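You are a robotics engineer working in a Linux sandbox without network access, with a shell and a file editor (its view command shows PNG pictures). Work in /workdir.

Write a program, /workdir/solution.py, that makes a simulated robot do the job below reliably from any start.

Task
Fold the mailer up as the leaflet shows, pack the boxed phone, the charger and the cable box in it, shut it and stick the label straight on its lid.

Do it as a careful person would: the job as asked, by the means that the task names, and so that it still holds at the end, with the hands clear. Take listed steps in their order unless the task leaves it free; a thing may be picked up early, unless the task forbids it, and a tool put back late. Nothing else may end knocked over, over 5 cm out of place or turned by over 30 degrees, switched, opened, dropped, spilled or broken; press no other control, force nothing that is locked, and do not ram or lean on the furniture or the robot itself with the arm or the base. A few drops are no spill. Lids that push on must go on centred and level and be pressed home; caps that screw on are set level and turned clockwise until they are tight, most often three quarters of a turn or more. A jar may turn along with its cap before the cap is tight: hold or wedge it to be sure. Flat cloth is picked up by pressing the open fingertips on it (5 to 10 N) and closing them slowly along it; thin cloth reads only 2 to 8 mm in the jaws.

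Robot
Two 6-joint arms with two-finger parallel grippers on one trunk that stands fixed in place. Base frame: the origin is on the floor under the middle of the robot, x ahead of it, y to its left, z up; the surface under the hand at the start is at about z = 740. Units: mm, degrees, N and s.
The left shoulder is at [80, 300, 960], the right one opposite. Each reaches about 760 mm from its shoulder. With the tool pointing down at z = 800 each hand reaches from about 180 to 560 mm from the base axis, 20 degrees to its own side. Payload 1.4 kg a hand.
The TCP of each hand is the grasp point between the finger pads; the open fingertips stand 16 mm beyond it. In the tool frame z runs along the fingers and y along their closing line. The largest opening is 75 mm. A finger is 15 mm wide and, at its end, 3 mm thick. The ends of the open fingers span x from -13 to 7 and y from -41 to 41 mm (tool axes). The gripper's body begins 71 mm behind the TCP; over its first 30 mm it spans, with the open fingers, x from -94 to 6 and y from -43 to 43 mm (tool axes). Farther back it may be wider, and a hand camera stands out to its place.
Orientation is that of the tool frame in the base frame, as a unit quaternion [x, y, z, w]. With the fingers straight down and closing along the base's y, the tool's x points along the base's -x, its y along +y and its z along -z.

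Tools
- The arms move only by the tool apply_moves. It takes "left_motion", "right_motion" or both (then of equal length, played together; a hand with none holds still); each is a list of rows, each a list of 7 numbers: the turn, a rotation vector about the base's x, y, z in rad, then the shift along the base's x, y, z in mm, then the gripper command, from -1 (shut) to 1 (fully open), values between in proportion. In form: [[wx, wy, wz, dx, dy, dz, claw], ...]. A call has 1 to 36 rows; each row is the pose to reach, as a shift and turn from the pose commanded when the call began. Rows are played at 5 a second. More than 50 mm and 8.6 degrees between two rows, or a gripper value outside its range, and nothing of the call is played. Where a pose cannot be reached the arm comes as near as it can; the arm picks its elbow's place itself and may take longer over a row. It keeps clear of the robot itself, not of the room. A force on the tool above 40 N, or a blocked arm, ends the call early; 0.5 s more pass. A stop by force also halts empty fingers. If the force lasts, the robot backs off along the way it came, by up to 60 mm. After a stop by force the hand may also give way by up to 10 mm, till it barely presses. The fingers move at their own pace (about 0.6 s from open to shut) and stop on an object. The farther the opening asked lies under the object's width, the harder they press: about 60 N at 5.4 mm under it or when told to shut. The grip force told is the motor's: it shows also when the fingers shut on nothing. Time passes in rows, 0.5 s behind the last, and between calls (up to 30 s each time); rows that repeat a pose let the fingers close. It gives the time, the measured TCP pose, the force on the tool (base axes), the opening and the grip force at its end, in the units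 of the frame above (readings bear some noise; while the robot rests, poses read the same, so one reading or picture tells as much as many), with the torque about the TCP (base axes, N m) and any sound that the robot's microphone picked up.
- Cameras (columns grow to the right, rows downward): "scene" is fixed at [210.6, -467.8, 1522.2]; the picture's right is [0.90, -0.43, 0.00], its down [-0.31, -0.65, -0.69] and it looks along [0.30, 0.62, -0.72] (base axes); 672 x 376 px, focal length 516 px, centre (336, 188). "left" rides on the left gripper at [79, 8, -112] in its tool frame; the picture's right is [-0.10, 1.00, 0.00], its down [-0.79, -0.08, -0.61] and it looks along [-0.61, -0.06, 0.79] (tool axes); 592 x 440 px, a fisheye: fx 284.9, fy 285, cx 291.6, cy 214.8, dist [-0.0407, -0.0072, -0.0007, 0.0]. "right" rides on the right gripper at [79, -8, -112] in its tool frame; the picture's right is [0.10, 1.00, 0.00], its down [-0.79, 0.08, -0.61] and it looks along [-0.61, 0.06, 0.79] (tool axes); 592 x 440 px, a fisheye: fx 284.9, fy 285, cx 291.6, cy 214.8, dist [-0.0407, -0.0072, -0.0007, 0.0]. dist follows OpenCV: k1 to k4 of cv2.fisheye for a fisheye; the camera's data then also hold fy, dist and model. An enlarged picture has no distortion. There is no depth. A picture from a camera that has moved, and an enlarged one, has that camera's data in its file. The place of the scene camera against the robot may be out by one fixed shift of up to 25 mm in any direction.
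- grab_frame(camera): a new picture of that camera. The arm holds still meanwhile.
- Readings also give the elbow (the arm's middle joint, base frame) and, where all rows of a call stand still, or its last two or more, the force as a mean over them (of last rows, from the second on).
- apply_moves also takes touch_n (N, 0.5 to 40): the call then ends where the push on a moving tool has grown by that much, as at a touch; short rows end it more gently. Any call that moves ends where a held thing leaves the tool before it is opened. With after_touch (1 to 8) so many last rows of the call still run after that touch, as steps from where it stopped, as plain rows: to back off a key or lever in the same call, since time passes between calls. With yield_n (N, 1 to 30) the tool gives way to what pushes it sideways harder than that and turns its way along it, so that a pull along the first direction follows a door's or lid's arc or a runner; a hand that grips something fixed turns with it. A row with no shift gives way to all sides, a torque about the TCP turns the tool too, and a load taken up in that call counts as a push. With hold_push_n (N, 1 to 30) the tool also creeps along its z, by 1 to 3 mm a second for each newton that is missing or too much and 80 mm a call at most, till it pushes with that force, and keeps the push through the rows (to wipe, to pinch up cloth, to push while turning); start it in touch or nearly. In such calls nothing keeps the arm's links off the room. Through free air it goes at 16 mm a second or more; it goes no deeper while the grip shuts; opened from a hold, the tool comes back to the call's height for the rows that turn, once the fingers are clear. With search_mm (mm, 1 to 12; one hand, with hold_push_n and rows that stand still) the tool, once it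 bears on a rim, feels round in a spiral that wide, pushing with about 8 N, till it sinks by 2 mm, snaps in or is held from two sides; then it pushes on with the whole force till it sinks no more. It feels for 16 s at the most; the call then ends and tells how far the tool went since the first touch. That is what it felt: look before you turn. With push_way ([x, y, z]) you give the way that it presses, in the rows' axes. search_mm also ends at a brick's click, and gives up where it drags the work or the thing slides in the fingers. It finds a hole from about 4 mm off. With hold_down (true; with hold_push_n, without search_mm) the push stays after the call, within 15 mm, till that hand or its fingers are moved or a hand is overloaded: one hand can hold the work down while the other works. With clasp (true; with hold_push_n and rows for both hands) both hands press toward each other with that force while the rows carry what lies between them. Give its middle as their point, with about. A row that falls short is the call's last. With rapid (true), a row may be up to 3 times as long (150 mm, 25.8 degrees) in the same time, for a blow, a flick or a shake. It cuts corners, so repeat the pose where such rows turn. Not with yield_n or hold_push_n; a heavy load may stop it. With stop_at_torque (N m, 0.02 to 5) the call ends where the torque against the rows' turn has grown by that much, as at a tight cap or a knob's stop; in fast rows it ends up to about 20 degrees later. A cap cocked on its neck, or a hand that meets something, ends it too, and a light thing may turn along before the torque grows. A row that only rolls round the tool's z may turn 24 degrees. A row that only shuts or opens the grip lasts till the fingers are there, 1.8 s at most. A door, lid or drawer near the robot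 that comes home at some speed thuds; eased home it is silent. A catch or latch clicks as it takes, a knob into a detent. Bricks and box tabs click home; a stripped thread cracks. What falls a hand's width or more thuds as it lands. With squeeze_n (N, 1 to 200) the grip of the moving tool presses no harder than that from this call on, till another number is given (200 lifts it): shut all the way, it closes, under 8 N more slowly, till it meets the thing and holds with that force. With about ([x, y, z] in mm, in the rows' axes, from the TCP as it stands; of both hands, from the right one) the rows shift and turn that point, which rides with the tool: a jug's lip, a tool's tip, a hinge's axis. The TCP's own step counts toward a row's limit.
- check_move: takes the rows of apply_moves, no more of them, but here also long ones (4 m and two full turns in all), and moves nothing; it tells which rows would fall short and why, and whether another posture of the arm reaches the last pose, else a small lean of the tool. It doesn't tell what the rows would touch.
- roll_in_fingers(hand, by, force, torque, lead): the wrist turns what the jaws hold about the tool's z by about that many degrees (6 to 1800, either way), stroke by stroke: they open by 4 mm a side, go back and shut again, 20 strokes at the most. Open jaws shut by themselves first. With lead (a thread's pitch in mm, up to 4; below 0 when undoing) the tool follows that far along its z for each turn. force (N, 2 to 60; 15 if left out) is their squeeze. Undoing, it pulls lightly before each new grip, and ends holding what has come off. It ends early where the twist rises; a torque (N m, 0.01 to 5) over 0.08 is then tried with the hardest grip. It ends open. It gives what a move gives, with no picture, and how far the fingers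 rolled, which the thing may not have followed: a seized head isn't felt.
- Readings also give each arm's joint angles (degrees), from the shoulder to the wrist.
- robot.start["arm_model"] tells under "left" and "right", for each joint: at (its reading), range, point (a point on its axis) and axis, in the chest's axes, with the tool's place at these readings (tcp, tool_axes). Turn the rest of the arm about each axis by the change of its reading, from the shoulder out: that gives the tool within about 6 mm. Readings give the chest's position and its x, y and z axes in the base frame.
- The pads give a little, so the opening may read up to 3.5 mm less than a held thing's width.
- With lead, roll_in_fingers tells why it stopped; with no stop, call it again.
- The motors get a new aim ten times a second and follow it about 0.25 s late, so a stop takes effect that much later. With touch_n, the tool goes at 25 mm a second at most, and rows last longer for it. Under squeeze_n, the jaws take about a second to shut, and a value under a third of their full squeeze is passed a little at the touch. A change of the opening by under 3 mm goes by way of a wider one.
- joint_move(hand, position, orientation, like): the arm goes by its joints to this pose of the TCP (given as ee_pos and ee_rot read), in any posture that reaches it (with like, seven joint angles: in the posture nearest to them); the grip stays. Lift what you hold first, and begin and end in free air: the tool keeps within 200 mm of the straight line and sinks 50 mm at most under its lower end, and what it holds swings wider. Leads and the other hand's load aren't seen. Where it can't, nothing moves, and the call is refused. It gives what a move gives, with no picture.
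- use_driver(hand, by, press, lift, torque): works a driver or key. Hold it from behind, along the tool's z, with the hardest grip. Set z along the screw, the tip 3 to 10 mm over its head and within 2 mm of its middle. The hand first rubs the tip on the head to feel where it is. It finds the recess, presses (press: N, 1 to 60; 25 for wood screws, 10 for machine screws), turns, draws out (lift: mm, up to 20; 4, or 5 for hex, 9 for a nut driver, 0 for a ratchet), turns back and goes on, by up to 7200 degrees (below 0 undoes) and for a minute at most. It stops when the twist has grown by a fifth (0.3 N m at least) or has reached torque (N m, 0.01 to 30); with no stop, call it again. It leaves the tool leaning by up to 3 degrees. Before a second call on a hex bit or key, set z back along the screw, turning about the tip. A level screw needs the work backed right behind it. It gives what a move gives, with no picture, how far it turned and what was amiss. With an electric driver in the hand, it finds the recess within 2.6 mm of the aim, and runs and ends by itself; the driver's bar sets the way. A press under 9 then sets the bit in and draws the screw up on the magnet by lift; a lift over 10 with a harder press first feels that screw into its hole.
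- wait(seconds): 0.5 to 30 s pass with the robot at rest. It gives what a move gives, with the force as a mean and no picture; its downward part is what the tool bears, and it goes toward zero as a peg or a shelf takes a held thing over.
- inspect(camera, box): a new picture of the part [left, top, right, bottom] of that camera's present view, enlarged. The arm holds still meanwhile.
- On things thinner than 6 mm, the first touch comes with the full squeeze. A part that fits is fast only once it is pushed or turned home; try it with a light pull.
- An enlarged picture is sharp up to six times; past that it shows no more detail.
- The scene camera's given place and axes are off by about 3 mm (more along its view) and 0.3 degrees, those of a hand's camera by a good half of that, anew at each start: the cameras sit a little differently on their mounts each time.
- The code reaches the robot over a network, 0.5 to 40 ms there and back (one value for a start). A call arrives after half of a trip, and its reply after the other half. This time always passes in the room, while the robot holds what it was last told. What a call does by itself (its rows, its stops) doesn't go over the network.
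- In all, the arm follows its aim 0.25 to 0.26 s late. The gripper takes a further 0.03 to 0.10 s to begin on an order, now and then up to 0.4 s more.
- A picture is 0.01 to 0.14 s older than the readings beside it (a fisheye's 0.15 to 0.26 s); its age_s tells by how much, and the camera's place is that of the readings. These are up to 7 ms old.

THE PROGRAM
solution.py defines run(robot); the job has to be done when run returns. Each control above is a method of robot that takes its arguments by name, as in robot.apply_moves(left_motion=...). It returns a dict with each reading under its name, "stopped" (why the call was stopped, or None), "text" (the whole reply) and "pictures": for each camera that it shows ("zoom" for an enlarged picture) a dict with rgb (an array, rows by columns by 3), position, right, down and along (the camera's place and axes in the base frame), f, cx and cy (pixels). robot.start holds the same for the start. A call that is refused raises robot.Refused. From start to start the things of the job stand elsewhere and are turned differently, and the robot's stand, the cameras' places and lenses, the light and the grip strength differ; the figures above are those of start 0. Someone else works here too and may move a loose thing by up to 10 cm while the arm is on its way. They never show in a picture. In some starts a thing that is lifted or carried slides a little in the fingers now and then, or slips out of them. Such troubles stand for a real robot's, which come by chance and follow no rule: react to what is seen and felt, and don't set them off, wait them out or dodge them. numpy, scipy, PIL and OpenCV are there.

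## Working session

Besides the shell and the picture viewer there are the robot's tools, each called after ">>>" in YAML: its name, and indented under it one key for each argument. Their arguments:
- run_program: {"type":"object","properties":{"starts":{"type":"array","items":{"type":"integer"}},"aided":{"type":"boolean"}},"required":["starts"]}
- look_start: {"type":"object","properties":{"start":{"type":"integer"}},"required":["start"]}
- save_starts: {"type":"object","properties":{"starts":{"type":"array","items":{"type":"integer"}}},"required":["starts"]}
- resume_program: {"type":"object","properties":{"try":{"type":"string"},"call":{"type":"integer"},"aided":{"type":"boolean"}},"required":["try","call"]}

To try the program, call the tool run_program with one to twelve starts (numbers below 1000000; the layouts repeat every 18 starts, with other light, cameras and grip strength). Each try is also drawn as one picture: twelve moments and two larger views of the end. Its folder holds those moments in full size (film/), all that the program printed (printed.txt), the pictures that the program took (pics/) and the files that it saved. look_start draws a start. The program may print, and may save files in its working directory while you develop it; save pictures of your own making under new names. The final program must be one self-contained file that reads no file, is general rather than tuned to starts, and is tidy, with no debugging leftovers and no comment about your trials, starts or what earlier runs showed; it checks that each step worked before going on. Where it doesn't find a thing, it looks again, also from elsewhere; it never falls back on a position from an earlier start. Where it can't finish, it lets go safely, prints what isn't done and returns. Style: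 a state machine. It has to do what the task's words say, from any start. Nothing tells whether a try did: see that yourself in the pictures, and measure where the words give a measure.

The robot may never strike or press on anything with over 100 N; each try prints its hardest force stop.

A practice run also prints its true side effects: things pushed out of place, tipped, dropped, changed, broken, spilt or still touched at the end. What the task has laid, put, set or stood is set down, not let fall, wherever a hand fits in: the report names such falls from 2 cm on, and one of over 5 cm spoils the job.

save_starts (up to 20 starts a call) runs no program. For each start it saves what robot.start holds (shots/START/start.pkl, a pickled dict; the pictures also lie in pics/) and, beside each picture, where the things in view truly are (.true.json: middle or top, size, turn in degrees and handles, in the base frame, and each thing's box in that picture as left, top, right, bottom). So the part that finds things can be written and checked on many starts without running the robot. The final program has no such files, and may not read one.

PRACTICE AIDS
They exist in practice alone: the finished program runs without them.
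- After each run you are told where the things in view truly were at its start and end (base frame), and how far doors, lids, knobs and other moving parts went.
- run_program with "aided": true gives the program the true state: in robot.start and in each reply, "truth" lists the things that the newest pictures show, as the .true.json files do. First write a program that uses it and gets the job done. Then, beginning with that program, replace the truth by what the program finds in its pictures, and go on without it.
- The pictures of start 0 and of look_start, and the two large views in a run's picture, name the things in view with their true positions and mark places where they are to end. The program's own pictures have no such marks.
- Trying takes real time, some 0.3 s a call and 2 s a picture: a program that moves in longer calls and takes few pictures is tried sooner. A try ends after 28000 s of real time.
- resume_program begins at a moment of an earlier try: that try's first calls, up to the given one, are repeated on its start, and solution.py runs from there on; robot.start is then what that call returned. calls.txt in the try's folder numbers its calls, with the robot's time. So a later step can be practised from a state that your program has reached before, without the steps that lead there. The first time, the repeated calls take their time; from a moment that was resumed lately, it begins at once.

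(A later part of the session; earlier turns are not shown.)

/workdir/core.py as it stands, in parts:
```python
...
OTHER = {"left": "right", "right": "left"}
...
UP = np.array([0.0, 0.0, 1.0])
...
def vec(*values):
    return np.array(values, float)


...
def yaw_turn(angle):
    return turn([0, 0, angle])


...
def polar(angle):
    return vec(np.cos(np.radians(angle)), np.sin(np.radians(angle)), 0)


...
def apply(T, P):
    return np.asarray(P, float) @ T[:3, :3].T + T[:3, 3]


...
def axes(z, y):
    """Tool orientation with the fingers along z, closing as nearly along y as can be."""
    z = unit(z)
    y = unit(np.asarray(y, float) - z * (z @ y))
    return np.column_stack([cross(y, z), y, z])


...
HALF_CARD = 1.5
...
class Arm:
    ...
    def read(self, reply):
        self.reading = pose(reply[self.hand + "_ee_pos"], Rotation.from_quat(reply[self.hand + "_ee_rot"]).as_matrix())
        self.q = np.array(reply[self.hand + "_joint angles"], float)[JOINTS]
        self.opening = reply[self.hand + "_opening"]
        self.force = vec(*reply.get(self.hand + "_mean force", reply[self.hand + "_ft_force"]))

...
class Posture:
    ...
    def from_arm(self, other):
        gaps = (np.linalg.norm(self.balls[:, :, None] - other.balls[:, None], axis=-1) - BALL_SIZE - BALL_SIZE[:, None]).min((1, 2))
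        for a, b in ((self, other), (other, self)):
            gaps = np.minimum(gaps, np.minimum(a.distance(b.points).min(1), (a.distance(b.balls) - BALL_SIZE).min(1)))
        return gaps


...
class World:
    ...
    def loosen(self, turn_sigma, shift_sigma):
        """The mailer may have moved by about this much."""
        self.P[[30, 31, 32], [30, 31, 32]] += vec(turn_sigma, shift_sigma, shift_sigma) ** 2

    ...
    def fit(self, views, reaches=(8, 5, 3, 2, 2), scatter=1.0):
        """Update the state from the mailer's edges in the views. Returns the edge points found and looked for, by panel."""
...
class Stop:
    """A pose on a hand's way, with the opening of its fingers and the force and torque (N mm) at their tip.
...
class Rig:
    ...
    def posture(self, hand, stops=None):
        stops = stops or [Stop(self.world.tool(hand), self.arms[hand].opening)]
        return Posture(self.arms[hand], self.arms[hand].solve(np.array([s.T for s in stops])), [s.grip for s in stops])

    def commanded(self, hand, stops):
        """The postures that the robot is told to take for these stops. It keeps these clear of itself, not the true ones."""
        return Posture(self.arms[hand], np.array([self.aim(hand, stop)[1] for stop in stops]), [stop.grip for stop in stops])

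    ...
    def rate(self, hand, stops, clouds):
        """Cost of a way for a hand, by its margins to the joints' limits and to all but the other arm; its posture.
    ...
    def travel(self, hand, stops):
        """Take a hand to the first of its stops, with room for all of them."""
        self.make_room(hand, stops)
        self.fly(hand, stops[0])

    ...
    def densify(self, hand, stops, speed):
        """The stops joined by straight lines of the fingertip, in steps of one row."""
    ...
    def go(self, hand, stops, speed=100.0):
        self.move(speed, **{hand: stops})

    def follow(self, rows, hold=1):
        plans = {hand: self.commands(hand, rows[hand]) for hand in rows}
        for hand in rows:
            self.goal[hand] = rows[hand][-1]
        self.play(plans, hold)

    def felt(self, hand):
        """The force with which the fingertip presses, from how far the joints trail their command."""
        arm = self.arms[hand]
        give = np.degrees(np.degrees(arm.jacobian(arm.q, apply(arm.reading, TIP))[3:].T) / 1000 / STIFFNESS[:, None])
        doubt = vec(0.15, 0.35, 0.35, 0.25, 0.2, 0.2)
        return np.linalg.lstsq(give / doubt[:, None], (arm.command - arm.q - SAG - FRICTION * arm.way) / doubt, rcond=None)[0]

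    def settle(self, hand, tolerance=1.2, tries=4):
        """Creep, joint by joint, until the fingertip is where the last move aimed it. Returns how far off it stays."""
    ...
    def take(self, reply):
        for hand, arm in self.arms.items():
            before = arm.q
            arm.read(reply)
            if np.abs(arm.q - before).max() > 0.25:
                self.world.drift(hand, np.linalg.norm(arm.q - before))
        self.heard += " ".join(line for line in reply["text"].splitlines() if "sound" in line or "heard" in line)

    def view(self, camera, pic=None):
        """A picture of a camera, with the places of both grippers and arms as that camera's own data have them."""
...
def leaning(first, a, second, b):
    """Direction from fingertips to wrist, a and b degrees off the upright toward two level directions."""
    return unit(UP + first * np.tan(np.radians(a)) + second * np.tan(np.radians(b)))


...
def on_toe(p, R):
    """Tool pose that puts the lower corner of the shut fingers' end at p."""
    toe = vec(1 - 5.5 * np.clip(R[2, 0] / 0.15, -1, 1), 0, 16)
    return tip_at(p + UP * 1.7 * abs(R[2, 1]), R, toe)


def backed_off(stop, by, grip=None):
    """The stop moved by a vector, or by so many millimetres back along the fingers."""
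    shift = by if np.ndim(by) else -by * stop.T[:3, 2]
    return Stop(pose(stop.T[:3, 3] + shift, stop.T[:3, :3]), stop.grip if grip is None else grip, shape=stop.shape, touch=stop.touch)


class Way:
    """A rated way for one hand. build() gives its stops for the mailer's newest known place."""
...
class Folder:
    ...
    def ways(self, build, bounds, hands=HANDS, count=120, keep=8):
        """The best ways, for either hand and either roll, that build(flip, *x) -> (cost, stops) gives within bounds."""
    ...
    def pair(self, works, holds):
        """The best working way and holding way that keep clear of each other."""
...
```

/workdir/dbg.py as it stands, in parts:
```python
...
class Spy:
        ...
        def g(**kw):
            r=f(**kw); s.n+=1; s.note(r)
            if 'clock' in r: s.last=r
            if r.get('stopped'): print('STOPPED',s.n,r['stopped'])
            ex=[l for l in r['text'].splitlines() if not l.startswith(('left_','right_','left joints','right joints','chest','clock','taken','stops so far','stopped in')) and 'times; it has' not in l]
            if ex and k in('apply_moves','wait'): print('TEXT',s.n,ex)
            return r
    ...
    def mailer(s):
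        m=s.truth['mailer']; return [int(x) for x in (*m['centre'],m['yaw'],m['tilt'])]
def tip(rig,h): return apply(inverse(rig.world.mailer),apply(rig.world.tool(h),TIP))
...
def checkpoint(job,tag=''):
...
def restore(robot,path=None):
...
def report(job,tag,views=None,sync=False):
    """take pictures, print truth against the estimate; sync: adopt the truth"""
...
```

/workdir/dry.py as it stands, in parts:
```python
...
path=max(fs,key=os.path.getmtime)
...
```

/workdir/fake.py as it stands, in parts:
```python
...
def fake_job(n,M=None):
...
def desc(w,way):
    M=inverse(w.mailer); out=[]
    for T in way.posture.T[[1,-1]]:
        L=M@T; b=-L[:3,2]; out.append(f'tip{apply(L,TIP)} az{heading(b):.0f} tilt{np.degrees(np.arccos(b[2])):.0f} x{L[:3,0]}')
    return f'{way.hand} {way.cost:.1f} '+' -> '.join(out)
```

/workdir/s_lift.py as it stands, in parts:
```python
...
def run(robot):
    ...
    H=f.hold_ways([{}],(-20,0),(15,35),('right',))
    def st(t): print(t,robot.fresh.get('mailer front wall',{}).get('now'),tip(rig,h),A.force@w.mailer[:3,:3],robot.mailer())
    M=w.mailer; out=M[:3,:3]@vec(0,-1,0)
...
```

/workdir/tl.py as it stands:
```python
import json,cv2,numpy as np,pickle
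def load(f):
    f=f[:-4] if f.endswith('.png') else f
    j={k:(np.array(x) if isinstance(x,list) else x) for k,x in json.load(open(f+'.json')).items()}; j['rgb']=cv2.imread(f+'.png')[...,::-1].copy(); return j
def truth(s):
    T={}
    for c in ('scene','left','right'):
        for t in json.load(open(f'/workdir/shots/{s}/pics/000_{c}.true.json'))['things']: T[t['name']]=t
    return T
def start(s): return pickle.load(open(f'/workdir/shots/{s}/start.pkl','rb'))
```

View /workdir/runs/034_start10/film.png

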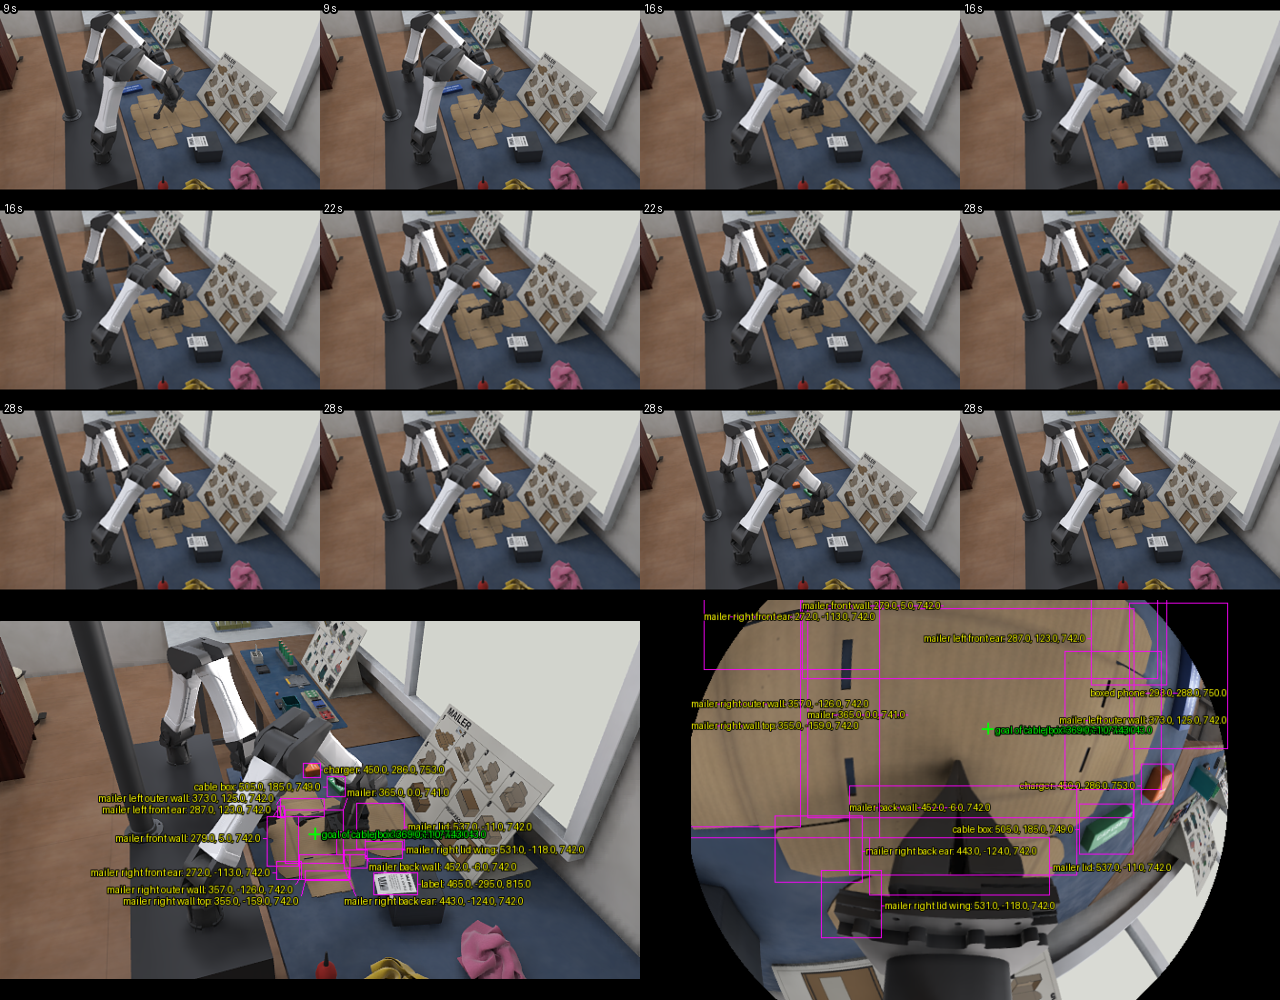

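```bash
cd /workdir; cat dry.py fake.py | head -80
cat > solution.py <<'E'
import sys; sys.path.insert(0,'/workdir')
from dbg import *
from fake import desc
def braced(job,h,stops,speed):
    rig=job.rig; o=OTHER[h]; rows=rig.densify(h,stops,speed); g=rig.goal[o]
    held=[Stop(g.T,g.grip,vec(*(-0.75*r.press[:2]),-job.folder.HOLD_FORCE)) for r in rows]
    rig.follow({h:rows,o:held})
def run(robot):
    job,resumed=restore(robot); rig=job.rig; w=rig.world; f=job.folder; robot=rig.robot
    h='left'; A=rig.arms[h]; f.HOLD_FORCE=18
    M=w.mailer; out=M[:3,:3]@vec(0,-1,0)
    def ang(): return robot.fresh.get('mailer front wall',{}).get('now',0)
    def st(t,P=0):
        F=rig.felt(h)@w.mailer[:3,:3]; c,s=polar(ang())[:2]; p=tip(rig,h)
        print(t,'ang',ang(),'ff',round(P,1),p[1:],F[1:],'P,N',vec(F[1]*s+F[2]*c,F[1]*c-F[2]*s),*robot.mailer()[::3])
    R=axes(-leaning(out,5,-M[:3,0],22),out); R=R if R[:,0]@M[:3,0]<0 else R@yaw_turn(180)
    def S(v,z,fo=0,fz=0): return Stop(on_toe(apply(w.mailer,(-22,-v-1.8,z-1)),R),0,press=-fo*out-fz*UP)
    def E(a,P,N=11):
        c,s=polar(a)[:2]
        return S(57.5+58.8*c,58.8*s,N*c+P*s,N*s-P*c)
    def build(flip,u,v,a,b,roll):
        Rr=axes(-leaning(M[:3,0],a,M[:3,1],b),flip*polar(roll)); T=on_toe(apply(M,(u,v,HALF_CARD)),Rr)
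        return (a*a+b*b)/900+((u+22)/25)**2,[backed_off(Stop(T,touch=("base",)),14*UP),Stop(T,press=-18*UP+6*out,touch=("base",))]
    H=f.ways(build,[(-22,40),(20,48),(0,40),(-10,15),(-90,90)],('right',),150,40)
    wk=Way(h,lambda:[E(0,0),E(60,8),E(90,8)],rig.posture(h,[E(0,0),E(60,0),E(100,0)]),0)
    c,_,b=f.pair([wk],H); print(c,desc(w,b))
    above,down=b.build(); rig.travel('right',[above,down]); rig.go('right',[Stop(down.T),Stop(down.T,press=-18*UP)],35); rig.busy.add('right'); f.holding='right'
    rig.travel(h,[S(124,18)]); w.loosen(1,3); w.fit([rig.view(h)]); report(job,'a')
    rig.go(h,[S(121,5)],60); rig.settle(h,1.5,3)
    rig.go(h,[S(121,-1),S(121,-1,0,4)],30); braced(job,h,[S(116.3,-1,11,4)],30); st('pushed')
    p0=tip(rig,h)-vec(0,-116.3,0); P=1.5
    for a in (10,20,30,40,50,60,70,80,90):
        P+=0.6
        braced(job,h,[E(a,P)],40); st(a,P)
        p=tip(rig,h)-p0; now=np.degrees(np.arctan2(p[2],-57.5-p[1])); P+=np.clip(0.15*(a-now),-2,2)
        if ang()<a-25: break
    else:
        for t in (5,10,30):
            rig.take(robot.wait(seconds=t)); st(f'wait{t}')
    braced(job,h,[Stop(rig.goal[h].T),S(100,80)],60); st('away')
    report(job,'b',sync=True); checkpoint(job,'wall')
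E
python dry.py 025_start10 10 2>&1 | tail -20
```

```text
"""dry run of solution.py from a checkpoint, kinematics only:  python dry.py RUN CALL"""
import sys,re,collections
from fake import *
import dbg
run,call=sys.argv[1],int(sys.argv[2])
t=float([l for l in open(f'runs/{run}/calls.txt') if l.split()[0]==str(call)][0].split()[1])
mt=1e12
fs=[f for f in glob.glob('ck/*.pkl') if abs(float(os.path.basename(f).split('_')[0])-t)<0.06 and os.path.getmtime(f)<mt+5]
path=max(fs,key=os.path.getmtime)
class R:
    Refused=Exception; start={'clock':1}
    def __getattr__(s,k): return lambda **kw: {'text':'','stopped':None}
real=dbg.restore
def restore(robot):
    job,_=real(R(),path); rig=job.rig
    def send(rows,options):
        for h,(c,g,way) in rows[-1].items():
            a=rig.arms[h]; a.command,a.grip,a.way,a.opening=c,g,way,g
            a.q=(a.solve(rig.goal[h].T)-rig.world.offset(h)+LASH*way) if rig.goal[h] else c-SAG-FRICTION*way; a.reading=a.forward(a.q)
        P=[Posture(a,np.array([r[h][0] if h in r else a.command for r in rows]),0) for h,a in rig.arms.items()]; g=P[0].from_arm(P[1]).min()
        if g<15: print('   dry: arms',g)
    rig.send=send; rig.take=lambda r:None; rig.view=lambda *a,**k:None; rig.close_up=rig.view; rig.settle=lambda *a,**k:0
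    rig.world.fit=lambda *a,**k:(np.ones(len(NAMES))*20,np.ones(len(NAMES))*20)
    rig.robot.fresh=collections.defaultdict(lambda:{'now':0},rig.robot.truth); rig.robot.note=lambda r:None
    return job,True
dbg.restore=restore; dbg.checkpoint=lambda *a:None; dbg.report=lambda job,tag,*a,**k:(print(tag),collections.defaultdict(lambda:20))[1]
import runpy; runpy.run_path('solution.py')['run'](None); print('dry ok',time.process_time())
from dbg import *
import tl
class Fake:
    class Refused(Exception): pass
    def __init__(s,n): s.start=tl.start(n)
def fake_job(n,M=None):
    job=Job(Spy(Fake(n))); rig=job.rig; T=tl.truth(n); m=T['mailer']; rig.world.x[30:33]=[m['yaw'],*m['centre'][:2]]
    truth_boxes(rig,T)
    if M is not None: rig.world.x[30:33]=M
    def send(rows,options):
        rig.rows=getattr(rig,'rows',0)+len(rows)+2.5
        for h,(c,g,way) in rows[-1].items():
            a=rig.arms[h]; a.command,a.grip,a.way,a.opening=c,g,way,g; a.q=c-SAG-FRICTION*way; a.reading=a.forward(a.q)
    rig.send=send
    return job
def desc(w,way):
    M=inverse(w.mailer); out=[]
    for T in way.posture.T[[1,-1]]:
        L=M@T; b=-L[:3,2]; out.append(f'tip{apply(L,TIP)} az{heading(b):.0f} tilt{np.degrees(np.arccos(b[2])):.0f} x{L[:3,0]}')
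    return f'{way.hand} {way.cost:.1f} '+' -> '.join(out)
Traceback (most recent call last):
  File "/workdir/dry.py", line 27, in <module>
    import runpy; runpy.run_path('solution.py')['run'](None); print('dry ok',time.process_time())
                  ~~~~~~~~~~~~~~~~~~~~~~~~~~~~~~~~~~~~^^^^^^
  File "solution.py", line 26, in run
    c,_,b=f.pair([wk],H); print(c,desc(w,b))
                                  ~~~~^^^^^
  File "/workdir/fake.py", line 18, in desc
    for T in way.posture.T[[1,-1]]:
             ^^^^^^^^^^^
AttributeError: 'NoneType' object has no attribute 'posture'
```

```bash
cd /workdir; cat > t9.py <<'E'
from fake import *
job=fake_job(10); rig=job.rig; w=rig.world; f=job.folder; M=w.mailer; out=M[:3,:3]@vec(0,-1,0)
def build(flip,u,v,a,b,roll):
    Rr=axes(-leaning(M[:3,0],a,M[:3,1],b),flip*polar(roll)); T=on_toe(apply(M,(u,v,HALF_CARD)),Rr)
    return (a*a+b*b)/1800,[backed_off(Stop(T,touch=("base",)),14*UP),Stop(T,press=-18*UP+6*out,touch=("base",))]
for u0 in (-22,22):
 for ur in (0,25,50):
  H=f.ways(build,[(u0+ur-1,u0+ur+1),(20,48),(0,40),(-10,15),(-90,90)],('right',),150,60)
  for lean_ in (10,22,35):
   for fl in (1,-1):
    R=axes(-leaning(out,5,-M[:3,0],lean_),out); R=R if fl*R[:,0]@M[:3,0]<0 else R@yaw_turn(180)
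    def S(v,z,fo=0,fz=0): return Stop(on_toe(apply(w.mailer,(u0,-v-1.8,z-1)),R),0,press=-fo*out-fz*UP)
    def E(a,P,N=11):
        c,s=polar(a)[:2]
        return S(57.5+58.8*c,58.8*s,N*c+P*s,N*s-P*c)
    st=[E(0,0),E(60,8),E(90,8)]; cost,po=rig.rate('left',[Stop(s.T,touch=NAMES) for s in st],{})
    wk=Way('left',lambda:st,po,cost)
    c,_,b=f.pair([wk],H)
    if b: print(u0,ur,lean_,fl,round(cost,1),round(c,1),desc(w,b)[:70])
E
python t9.py
```

```text
-22 50 35 1 0.0 0.4 right 0.0 tip[27.7 35.9  1.8] az11 tilt9 x[ 0. -1.  0.] -> tip[27.7 35
22 25 35 1 0.0 3.5 right 0.1 tip[46.  31.8  2. ] az16 tilt14 x[ 0.  -1.   0.1] -> tip[46.
22 50 22 1 0.0 4.4 right 0.1 tip[73.4 33.8  2.1] az52 tilt10 x[ 0.3 -1.   0.1] -> tip[73.
22 50 35 1 0.0 0.3 right 0.1 tip[73.4 33.8  2.1] az52 tilt10 x[ 0.3 -1.   0.1] -> tip[73.
```

```bash
cd /workdir; sed -i 's/-M\[:3,0\],22)/-M[:3,0],35)/; s/(-22,-v-1.8,z-1)/(22,-v-1.8,z-1)/; s/((u+22)\/25)/((u-22)\/40)/; s/\[(-22,40),(20,48)/[(22,70),(20,48)/' solution.py; python dry.py 025_start10 10 2>&1 | tail -8
```

```text
                  ~~~~~~~~~~~~~~~~~~~~~~~~~~~~~~~~~~~~^^^^^^
  File "solution.py", line 26, in run
    c,_,b=f.pair([wk],H); print(c,desc(w,b))
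                                  ~~~~^^^^^
  File "/workdir/fake.py", line 18, in desc
    for T in way.posture.T[[1,-1]]:
             ^^^^^^^^^^^
AttributeError: 'NoneType' object has no attribute 'posture'
```

>>> resume_program:
  try: "025_start10"
  call: 10
  aided: true

```text
start 10: the program crashed; ended at 10 s after 0 calls; force stops 0; side effects: none; picture: runs/035_start10/film.png
truly, at the start (base frame, mm): mailer middle [359.0, -2.0, 741.0], turned -91.0 degrees; boxed phone middle [293.0, 288.0, 750.0], turned -84.0 degrees; mailer inside top [363.0, -2.0, 743.0], turned -91.0 degrees; charger middle [450.0, 286.0, 753.0], turned 91.0 degrees; cable box middle [505.0, 185.0, 749.0], turned 11.0 degrees; label middle [465.0, -295.0, 815.0], turned -103.0 degrees; mailer right outer wall middle [357.0, -128.0, 741.0], turned to -0.0 degrees (shut 90.0, open 0.0); mailer left inner wall middle [363.0, 190.0, 741.0], turned to 0.0 degrees (shut 90.0, open 0.0); mailer right front ear middle [272.0, -118.0, 741.0], turned to -0.0 degrees (shut 90.0, open 0.0); mailer right wall top middle [357.0, -160.0, 741.0], turned to 0.0 degrees (shut 90.0, open 0.0); mailer left wall top middle [362.0, 157.0, 741.0], turned to 0.0 degrees (shut 90.0, open 0.0); mailer front wall middle [273.0, 0.0, 741.0], turned to 0.0 degrees (shut 90.0, open 0.0); mailer right inner wall middle [356.0, -193.0, 741.0], turned to 0.0 degrees (shut 90.0, open 0.0); mailer left outer wall middle [362.0, 124.0, 741.0], turned to -0.0 degrees (shut 90.0, open 0.0); mailer left front ear middle [276.0, 118.0, 741.0], turned to -0.0 degrees (shut 90.0, open 0.0); mailer right back ear middle [443.0, -121.0, 741.0], turned to 0.0 degrees (shut 90.0, open 0.0)
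truly, at the end (base frame, mm): mailer middle [359.0, -2.0, 741.0], turned -91.0 degrees; boxed phone middle [293.0, 288.0, 750.0], turned -84.0 degrees; mailer inside top [363.0, -2.0, 743.0], turned -91.0 degrees; charger middle [450.0, 286.0, 753.0], turned 91.0 degrees; cable box middle [505.0, 185.0, 749.0], turned 11.0 degrees; label middle [465.0, -295.0, 815.0], turned -103.0 degrees; mailer left back ear middle [447.0, 115.0, 741.0], turned to 0.0 degrees (shut 90.0, open 0.0); mailer right back ear middle [443.0, -121.0, 741.0], turned to 0.0 degrees (shut 90.0, open 0.0); mailer left outer wall middle [362.0, 124.0, 741.0], turned to -0.0 degrees (shut 90.0, open 0.0); mailer right outer wall middle [357.0, -128.0, 741.0], turned to -0.0 degrees (shut 90.0, open 0.0); mailer back wall middle [447.0, -3.0, 741.0], turned to -0.0 degrees (shut 90.0, open 0.0); mailer left wall top middle [362.0, 157.0, 741.0], turned to 0.0 degrees (shut 90.0, open 0.0); mailer right wall top middle [357.0, -160.0, 741.0], turned to 0.0 degrees (shut 90.0, open 0.0); mailer right lid wing middle [531.0, -111.0, 741.0], turned to 0.0 degrees (shut 90.0, open 0.0); mailer left lid wing middle [535.0, 102.0, 741.0], turned to 0.0 degrees (shut 90.0, open 0.0); mailer left inner wall middle [363.0, 190.0, 741.0], turned to 0.0 degrees (shut 90.0, open 0.0)
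truly, parts that move: mailer right outer wall turns from 90 (shut) to 0 (open) degrees: -0 at the start, -0 to -0 on the way, -0 at the end; mailer left inner wall turns from 90 (shut) to 0 (open) degrees: 0 at the start, 0 to 0 on the way, 0 at the end; mailer right front ear turns from 90 (shut) to 0 (open) degrees: -0 at the start, -0 to -0 on the way, -0 at the end; mailer right wall top turns from 90 (shut) to 0 (open) degrees: 0 at the start, 0 to 0 on the way, 0 at the end; mailer left wall top turns from 90 (shut) to 0 (open) degrees: 0 at the start, 0 to 0 on the way, 0 at the end; mailer front wall turns from 90 (shut) to 0 (open) degrees: 0 at the start, 0 to 0 on the way, 0 at the end; mailer right inner wall turns from 90 (shut) to 0 (open) degrees: 0 at the start, 0 to 0 on the way, 0 at the end; mailer left outer wall turns from 90 (shut) to 0 (open) degrees: -0 at the start, -0 to -0 on the way, -0 at the end
Traceback (most recent call last):
  File "solution.py", line 26, in run
    c,_,b=f.pair([wk],H); print(c,desc(w,b))
                                  ~~~~^^^^^
  File "/workdir/fake.py", line 18, in desc
    for T in way.posture.T[[1,-1]]:
             ^^^^^^^^^^^
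AttributeError: 'NoneType' object has no attribute 'posture'
```

```bash
cd /workdir; sed -i 's/E(100,0)\]),0)/E(90,0)]),0)/; s/((u-22)\/40)/((u-22)\/80)/; s/(a\*a+b\*b)\/900/(a*a+b*b)\/1800/;s/\[(22,70),(20,48)/[(50,70),(20,48)/' solution.py; python dry.py 025_start10 10 2>&1 | tail -18
```

```text
2.1952207790088583 right 0.3 tip[50.1 28.3  2.1] az16 tilt16 x[ 0.  -1.   0.1] -> tip[50.1 28.3  2.1] az16 tilt16 x[ 0.  -1.   0.1]
a
   dry: arms 14.148667483283596
pushed ang 0.0 ff 0 [-118.1    1.3] [10.9 -3.9] P,N [-3.9 10.9] 359 -91
   dry: arms 6.526230941669385
10 ang 0.0 ff 2.1 [-117.2   12.5] [11.2  0.2] P,N [ 0.2 11.2] 359 -91
   dry: arms 9.42691410094057
20 ang 0.0 ff 2.6 [-114.5   22.4] [11.2 -1.3] P,N [-1.3 11.2] 359 -91
   dry: arms 14.628106138424
30 ang 0.0 ff 3.0 [-110.2   31.7] [11.  -2.8] P,N [-2.8 11. ] 359 -91
away ang 0.0 ff 0 [-101.8   82.3] [0. 0.] P,N [0. 0.] 359 -91
b
dry ok 1.492075337
```

```bash
cd /workdir; sed -i 's/\[(50,70),(20,48)/[(64,70),(30,48)/' solution.py; python dry.py 025_start10 10 2>&1 | head -6
```

```text
4.060025900616503 right 0.3 tip[66.  29.1  1.8] az52 tilt6 x[ 0.4 -0.9  0.1] -> tip[66.  29.1  1.8] az52 tilt6 x[ 0.4 -0.9  0.1]
a
   dry: arms 14.672119277548697
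pushed ang 0.0 ff 0 [-118.1    1.3] [10.9 -3.9] P,N [-3.9 10.9] 359 -91
   dry: arms -1.9698782160809856
10 ang 0.0 ff 2.1 [-117.2   12.5] [11.2  0.2] P,N [ 0.2 11.2] 359 -91
```

```bash
cd /workdir; cat > t9.py <<'E'
from fake import *
job=fake_job(10); rig=job.rig; w=rig.world; f=job.folder; M=w.mailer; out=M[:3,:3]@vec(0,-1,0)
for lean_ in (25,35,45):
  R=axes(-leaning(out,5,-M[:3,0],lean_),out); R=R if R[:,0]@M[:3,0]<0 else R@yaw_turn(180)
  def S(v,z,fo=0,fz=0): return Stop(on_toe(apply(w.mailer,(22,-v-1.8,z-1)),R),0,press=-fo*out-fz*UP)
  def E(a,P,N=11):
        c,s=polar(a)[:2]
        return S(57.5+58.8*c,58.8*s,N*c+P*s,N*s-P*c)
  st=[E(10,2),E(60,6),E(90,8)]; told=rig.commanded('left',st); true=rig.posture('left',st)
  for a in (0,15,30,40):
   o=[]
   for b in (-10,0,15,30):
    best=-99
    for roll in range(0,360,30):
     T=on_toe(apply(M,(47,35,HALF_CARD)),axes(-leaning(M[:3,0],a,M[:3,1],b),polar(roll))); s=Stop(T,press=-18*UP+8*out,touch=NAMES)
     c,p=rig.rate('right',[s],{})
     if c<5: best=max(best,told.from_arm(rig.commanded('right',[s])).min())
    o.append(round(best))
   print(lean_,a,o)
E
python t9.py
```

```text
25 0 [-11, -12, -5, 24]
25 15 [7, 10, 17, 49]
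25 30 [25, 25, 39, 43]
25 40 [40, 37, 52, 56]
35 0 [-5, -5, 17, 47]
35 15 [18, 11, 28, 51]
35 30 [38, 31, 46, 63]
35 40 [47, 43, 55, 70]
45 0 [2, 2, 29, 47]
45 15 [21, 14, 30, 55]
45 30 [42, 37, 50, 68]
45 40 [57, 50, 59, 73]
```

```bash
cd /workdir; sed -i 's/\[(64,70),(30,48),(0,40),(-10,15)/[(40,45),(30,38),(33,38),(0,8)/; s/-M\[:3,0\],35)/-M[:3,0],27)/' solution.py; python dry.py 025_start10 10 2>&1 | head -8
```

```text
0.7779228365826303 right 0.7 tip[41.5 33.3  2.8] az10 tilt33 x[ 0.  -1.   0.1] -> tip[41.5 33.3  2.8] az10 tilt33 x[ 0.  -1.   0.1]
a
pushed ang 0.0 ff 0 [-118.1    0.6] [10.9 -3.9] P,N [-3.9 10.9] 359 -91
10 ang 0.0 ff 2.1 [-117.2   11.8] [11.2  0.2] P,N [ 0.2 11.2] 359 -91
20 ang 0.0 ff 2.6 [-114.5   21.7] [11.2 -1.3] P,N [-1.3 11.2] 359 -91
30 ang 0.0 ff 3.0 [-110.2   31. ] [11.  -2.8] P,N [-2.8 11. ] 359 -91
away ang 0.0 ff 0 [-101.8   81.6] [0. 0.] P,N [0. 0.] 359 -91
b
```

>>> resume_program:
  try: "025_start10"
  call: 10
  aided: true

```text
start 10: the program crashed; ended at 23 s after 9 calls; force stops 1, the hardest at 40 N; side effects: wm box is still touched; picture: runs/036_start10/film.png
truly, at the start (base frame, mm): mailer middle [359.0, -2.0, 741.0], turned -91.0 degrees; boxed phone middle [293.0, 288.0, 750.0], turned -84.0 degrees; mailer inside top [363.0, -2.0, 743.0], turned -91.0 degrees; charger middle [450.0, 286.0, 753.0], turned 91.0 degrees; cable box middle [505.0, 185.0, 749.0], turned 11.0 degrees; label middle [465.0, -295.0, 815.0], turned -103.0 degrees; mailer right outer wall middle [357.0, -128.0, 741.0], turned to -0.0 degrees (shut 90.0, open 0.0); mailer left inner wall middle [363.0, 190.0, 741.0], turned to 0.0 degrees (shut 90.0, open 0.0); mailer right front ear middle [272.0, -118.0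, 741.0], turned to -0.0 degrees (shut 90.0, open 0.0); mailer right wall top middle [357.0, -160.0, 741.0], turned to 0.0 degrees (shut 90.0, open 0.0); mailer left wall top middle [362.0, 157.0, 741.0], turned to 0.0 degrees (shut 90.0, open 0.0); mailer front wall middle [273.0, 0.0, 741.0], turned to 0.0 degrees (shut 90.0, open 0.0); mailer right inner wall middle [356.0, -193.0, 741.0], turned to 0.0 degrees (shut 90.0, open 0.0); mailer left outer wall middle [362.0, 124.0, 741.0], turned to -0.0 degrees (shut 90.0, open 0.0); mailer left front ear middle [276.0, 118.0, 741.0], turned to -0.0 degrees (shut 90.0, open 0.0); mailer right back ear middle [443.0, -121.0, 741.0], turned to 0.0 degrees (shut 90.0, open 0.0)
truly, at the end (base frame, mm): mailer middle [359.0, -2.0, 741.0], turned -91.0 degrees; boxed phone middle [293.0, 288.0, 750.0], turned -84.0 degrees; mailer inside top [363.0, -2.0, 743.0], turned -91.0 degrees; charger middle [450.0, 286.0, 753.0], turned 91.0 degrees; cable box middle [505.0, 185.0, 749.0], turned 11.0 degrees; label middle [465.0, -295.0, 815.0], turned -103.0 degrees; mailer front wall middle [273.0, 0.0, 742.0], turned to -0.0 degrees (shut 90.0, open 0.0); mailer back wall middle [447.0, -3.0, 742.0], turned to 0.0 degrees (shut 90.0, open 0.0); mailer right back ear middle [443.0, -121.0, 742.0], turned to 0.0 degrees (shut 90.0, open 0.0); mailer right outer wall middle [357.0, -128.0, 742.0], turned to 0.0 degrees (shut 90.0, open 0.0); mailer right front ear middle [272.0, -118.0, 742.0], turned to 0.0 degrees (shut 90.0, open 0.0); mailer right wall top middle [357.0, -160.0, 742.0], turned to -0.0 degrees (shut 90.0, open 0.0); mailer lid middle [532.0, -5.0, 742.0], turned to -0.0 degrees (shut 90.0, open 0.0); mailer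 right inner wall middle [356.0, -193.0, 742.0], turned to -0.0 degrees (shut 90.0, open 0.0); mailer left front ear middle [276.0, 118.0, 742.0], turned to -0.0 degrees (shut 90.0, open 0.0); mailer right lid wing middle [531.0, -111.0, 742.0], turned to 0.0 degrees (shut 90.0, open 0.0)
truly, parts that move: mailer right outer wall turns from 90 (shut) to 0 (open) degrees: -0 at the start, -0 to -0 on the way, 0 at the end; mailer left inner wall turns from 90 (shut) to 0 (open) degrees: 0 at the start, 0 to 0 on the way, 0 at the end; mailer right front ear turns from 90 (shut) to 0 (open) degrees: -0 at the start, -0 to -0 on the way, 0 at the end; mailer right wall top turns from 90 (shut) to 0 (open) degrees: 0 at the start, 0 to 0 on the way, -0 at the end; mailer left wall top turns from 90 (shut) to 0 (open) degrees: 0 at the start, 0 to 0 on the way, -0 at the end; mailer front wall turns from 90 (shut) to 0 (open) degrees: 0 at the start, 0 to 0 on the way, -0 at the end; mailer right inner wall turns from 90 (shut) to 0 (open) degrees: 0 at the start, 0 to 0 on the way, -0 at the end; mailer left outer wall turns from 90 (shut) to 0 (open) degrees: -0 at the start, -0 to -0 on the way, 0 at the end
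0.7779228365826303 right 0.7 tip[41.5 33.3  2.8] az10 tilt33 x[ 0.  -1.   0.1] -> tip[41.5 33.3  2.8] az10 tilt33 x[ 0.  -1.   0.1]
a #15 true:  [359, -2, 741, -91, 0] L[  26.6 -125.1   18.4] R[43.7 31.7 -2.7]
STOPPED 19 stopped in row 4 (left hand): the force on the tool passed its limit at 40 N (the readings are from after the stop); the commanded pose is now the measured one
Traceback (most recent call last):
  File "solution.py", line 30, in run
    rig.go(h,[S(121,-1),S(121,-1,0,4)],30); braced(job,h,[S(116.3,-1,11,4)],30); st('pushed')
    ~~~~~~^^^^^^^^^^^^^^^^^^^^^^^^^^^^^^^^
  File "/workdir/core.py", line 993, in go
    self.move(speed, **{hand: stops})
    ~~~~~~~~~^^^^^^^^^^^^^^^^^^^^^^^^
  File "/workdir/core.py", line 990, in move
    self.follow({hand: self.densify(hand, way, speed) for hand, way in stops.items()}, hold)
    ~~~~~~~~~~~^^^^^^^^^^^^^^^^^^^^^^^^^^^^^^^^^^^^^^^^^^^^^^^^^^^^^^^^^^^^^^^^^^^^^^^^^^^^^
  File "/workdir/core.py", line 999, in follow
    self.play(plans, hold)
    ~~~~~~~~~^^^^^^^^^^^^^
  File "/workdir/core.py", line 1045, in play
    self.send(rows[first:first + 36], options)
    ~~~~~~~~~^^^^^^^^^^^^^^^^^^^^^^^^^^^^^^^^^
  File "/workdir/core.py", line 1066, in send
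    raise Trouble(f"the move was stopped: {reply['stopped'] or 'out of reach'}")
core.Trouble: the move was stopped: stopped in row 4 (left hand): the force on the tool passed its limit at 40 N (the readings are from after the stop); the commanded pose is now the measured one
```

```bash
cd /workdir; cat runs/036_start10/calls.txt | tail -12; ls runs/036_start10/film runs/036_start10/pics; cat mont.py
```

```text
8 8.4 s grab_frame
9 8.5 s grab_frame
10 9.7 s wait
11 13.0 s apply_moves
12 15.5 s apply_moves
13 18.7 s apply_moves
14 18.7 s grab_frame
15 18.8 s inspect
16 20.0 s apply_moves
17 20.9 s apply_moves
18 21.9 s apply_moves
19 23.1 s apply_moves
runs/036_start10/film:
00_9s.png
01_9s.png
02_16s.png
03_16s.png
04_16s.png
05_16s.png
06_21s.png
07_21s.png
08_21s.png
09_21s.png
10_23s.png
11_23s.png

runs/036_start10/pics:
018_left.json
018_left.png
019_zoom.json
019_zoom.png
import sys,cv2,numpy as np,glob
def mont(fs,cols,scale=1.0,out='/workdir/v/a.png'):
    ims=[cv2.imread(f) if isinstance(f,str) else f for f in fs]
    h=max(i.shape[0] for i in ims);w=max(i.shape[1] for i in ims)
    o=np.zeros((h*((len(ims)+cols-1)//cols),w*cols,3),np.uint8)
    for k,i in enumerate(ims):
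        y,x=k//cols*h,k%cols*w; o[y:y+i.shape[0],x:x+i.shape[1]]=i
        if isinstance(fs[k],str): cv2.putText(o,fs[k].split('/')[-1][:-4],(x+3,y+16),0,.55,(0,255,255),1)
    if scale!=1:o=cv2.resize(o,None,fx=scale,fy=scale,interpolation=cv2.INTER_AREA)
    cv2.imwrite(out,o)
if __name__=='__main__':
    mont(sys.argv[3:],int(sys.argv[1]),float(sys.argv[2]))
```

View /workdir/runs/036_start10/film.png

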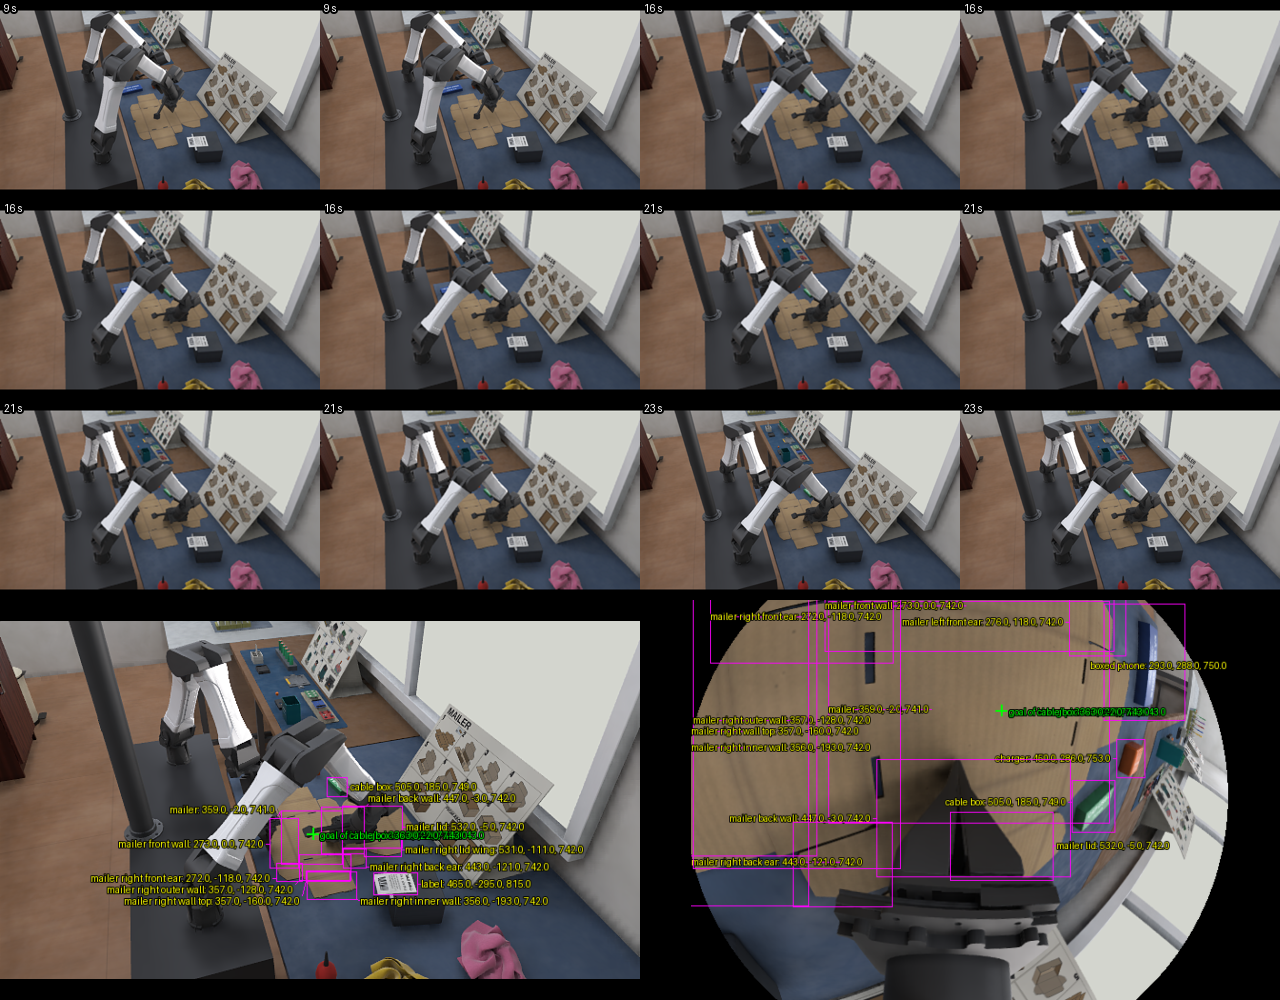

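```bash
cd /workdir; cp solution.py s_ride.py; cat > solution.py <<'E'
import numpy as np
np.set_printoptions(precision=1,suppress=True,linewidth=170)
def run(robot):
    r=robot.start
    def p(t,r): print(t,np.array(r['left_ee_pos']),np.array(r['left_ft_force']),np.array(r['left_joint angles']),np.array(r['right_ft_force']),r.get('stopped'))
    p('0',r)
    for k in range(9):
        r=robot.apply_moves(left_motion=[[0,0,0,0,0,-1.5,-1],[0,0,0,0,0,-3,-1]]); p(k,r)
        if r['stopped']: break
E
```

```text
(no output)
```

>>> resume_program:
  try: "036_start10"
  call: 18
  aided: true

```text
start 10: the program ran to its end; ended at 30 s after 9 calls; force stops 0; side effects: wm box is still touched; wm box front is still touched; picture: runs/037_start10/film.png
truly, at the start (base frame, mm): mailer middle [359.0, -2.0, 741.0], turned -91.0 degrees; boxed phone middle [293.0, 288.0, 750.0], turned -84.0 degrees; mailer inside top [363.0, -2.0, 743.0], turned -91.0 degrees; charger middle [450.0, 286.0, 753.0], turned 91.0 degrees; cable box middle [505.0, 185.0, 749.0], turned 11.0 degrees; label middle [465.0, -295.0, 815.0], turned -103.0 degrees; mailer right outer wall middle [357.0, -128.0, 741.0], turned to -0.0 degrees (shut 90.0, open 0.0); mailer left inner wall middle [363.0, 190.0, 741.0], turned to 0.0 degrees (shut 90.0, open 0.0); mailer right front ear middle [272.0, -118.0, 741.0], turned to -0.0 degrees (shut 90.0, open 0.0); mailer right wall top middle [357.0, -160.0, 741.0], turned to 0.0 degrees (shut 90.0, open 0.0); mailer left wall top middle [362.0, 157.0, 741.0], turned to 0.0 degrees (shut 90.0, open 0.0); mailer front wall middle [273.0, 0.0, 741.0], turned to 0.0 degrees (shut 90.0, open 0.0); mailer right inner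 wall middle [356.0, -193.0, 741.0], turned to 0.0 degrees (shut 90.0, open 0.0); mailer left outer wall middle [362.0, 124.0, 741.0], turned to -0.0 degrees (shut 90.0, open 0.0); mailer left front ear middle [276.0, 118.0, 741.0], turned to -0.0 degrees (shut 90.0, open 0.0); mailer right back ear middle [443.0, -121.0, 741.0], turned to 0.0 degrees (shut 90.0, open 0.0)
truly, at the end (base frame, mm): mailer middle [359.0, -2.0, 741.0], turned -91.0 degrees; boxed phone middle [293.0, 288.0, 750.0], turned -84.0 degrees; mailer inside top [363.0, -2.0, 743.0], turned -91.0 degrees; charger middle [450.0, 286.0, 753.0], turned 91.0 degrees; cable box middle [505.0, 185.0, 749.0], turned 11.0 degrees; label middle [465.0, -295.0, 815.0], turned -103.0 degrees; mailer front wall middle [273.0, 0.0, 741.0], turned to -0.0 degrees (shut 90.0, open 0.0); mailer back wall middle [447.0, -3.0, 741.0], turned to 0.0 degrees (shut 90.0, open 0.0); mailer right back ear middle [443.0, -121.0, 741.0], turned to 0.0 degrees (shut 90.0, open 0.0); mailer right outer wall middle [357.0, -128.0, 742.0], turned to 0.0 degrees (shut 90.0, open 0.0); mailer right front ear middle [272.0, -118.0, 741.0], turned to 0.0 degrees (shut 90.0, open 0.0); mailer right wall top middle [357.0, -160.0, 742.0], turned to -0.0 degrees (shut 90.0, open 0.0); mailer lid middle [532.0, -5.0, 742.0], turned to -0.0 degrees (shut 90.0, open 0.0); mailer right inner wall middle [356.0, -193.0, 742.0], turned to -0.0 degrees (shut 90.0, open 0.0); mailer right lid wing middle [531.0, -111.0, 741.0], turned to 0.0 degrees (shut 90.0, open 0.0); mailer left front ear middle [276.0, 118.0, 742.0], turned to -0.0 degrees (shut 90.0, open 0.0)
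truly, parts that move: mailer right outer wall turns from 90 (shut) to 0 (open) degrees: -0 at the start, -0 to -0 on the way, 0 at the end; mailer left inner wall turns from 90 (shut) to 0 (open) degrees: 0 at the start, 0 to 0 on the way, 0 at the end; mailer right front ear turns from 90 (shut) to 0 (open) degrees: -0 at the start, -0 to -0 on the way, 0 at the end; mailer right wall top turns from 90 (shut) to 0 (open) degrees: 0 at the start, 0 to 0 on the way, -0 at the end; mailer left wall top turns from 90 (shut) to 0 (open) degrees: 0 at the start, 0 to 0 on the way, -0 at the end; mailer front wall turns from 90 (shut) to 0 (open) degrees: 0 at the start, 0 to 0 on the way, -0 at the end; mailer right inner wall turns from 90 (shut) to 0 (open) degrees: 0 at the start, 0 to 0 on the way, -0 at the end; mailer left outer wall turns from 90 (shut) to 0 (open) degrees: -0 at the start, -0 to -0 on the way, 0 at the end
0 [238.1 -18.2 760.9] [ 2.8 -4.7 -3. ] [ 60.   27.2   0.  128.6  -1.4  81.8 -26.4] [ 0.8  0.1 19.7] None
0 [239.1 -19.9 761.6] [ 2.4 -2.9 -1.2] [ 60.   27.3   0.  128.6  -2.   81.8 -26.4] [ 1.6  1.1 20.1] None
1 [240.3 -21.6 762.2] [ 1.5 -2.4  0.2] [ 60.   27.3   0.  128.6  -2.5  81.8 -26.4] [ 1.  -0.1 19.4] None
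2 [241.6 -23.9 762.6] [ 2.  -1.1  0.4] [ 60.1  27.3   0.  128.7  -3.3  81.8 -26.4] [ 0.3  0.6 19.5] None
3 [242.7 -26.1 763.2] [ 0.6 -0.8  3.4] [ 60.1  27.3   0.  128.7  -4.   81.8 -26.4] [ 0.8  1.5 20.3] None
4 [242.6 -26.3 760.9] [0.3 0.7 3.4] [ 60.1  27.8   0.  128.8  -4.5  81.8 -26.4] [-0.1  0.4 20. ] None
5 [242.8 -26.3 758.9] [ 0.6 -0.2  4.4] [ 60.1  28.2   0.  128.9  -5.1  81.8 -26.4] [ 1.1  0.9 18.8] None
6 [242.8 -26.2 758.5] [0.  1.3 7.4] [ 60.1  28.2   0.  129.   -5.3  81.8 -26.4] [ 0.3  0.9 19. ] None
7 [242.7 -26.2 758.2] [-0.2  1.9  9.4] [ 60.1  28.3   0.  129.   -5.4  81.8 -26.4] [ 0.1  0.6 19.1] None
8 [242.7 -26.1 757.8] [-1.4  4.4 13.3] [ 60.1  28.3   0.  129.   -5.4  81.8 -26.4] [ 0.2  0.  19.3] None
```

```bash
cd /workdir; cp s_ride.py solution.py; python - <<'E'
s=open('solution.py').read()
s=s.replace("rig.go(h,[S(121,-1),S(121,-1,0,4)],30);","rig.go(h,[S(121,-4)],10); print(tip(rig,h),A.force); rig.go(h,[S(121,-1,0,4)],10); print(tip(rig,h),A.force);")
open('solution.py','w').write(s)
E
```

```text
(no output)
```

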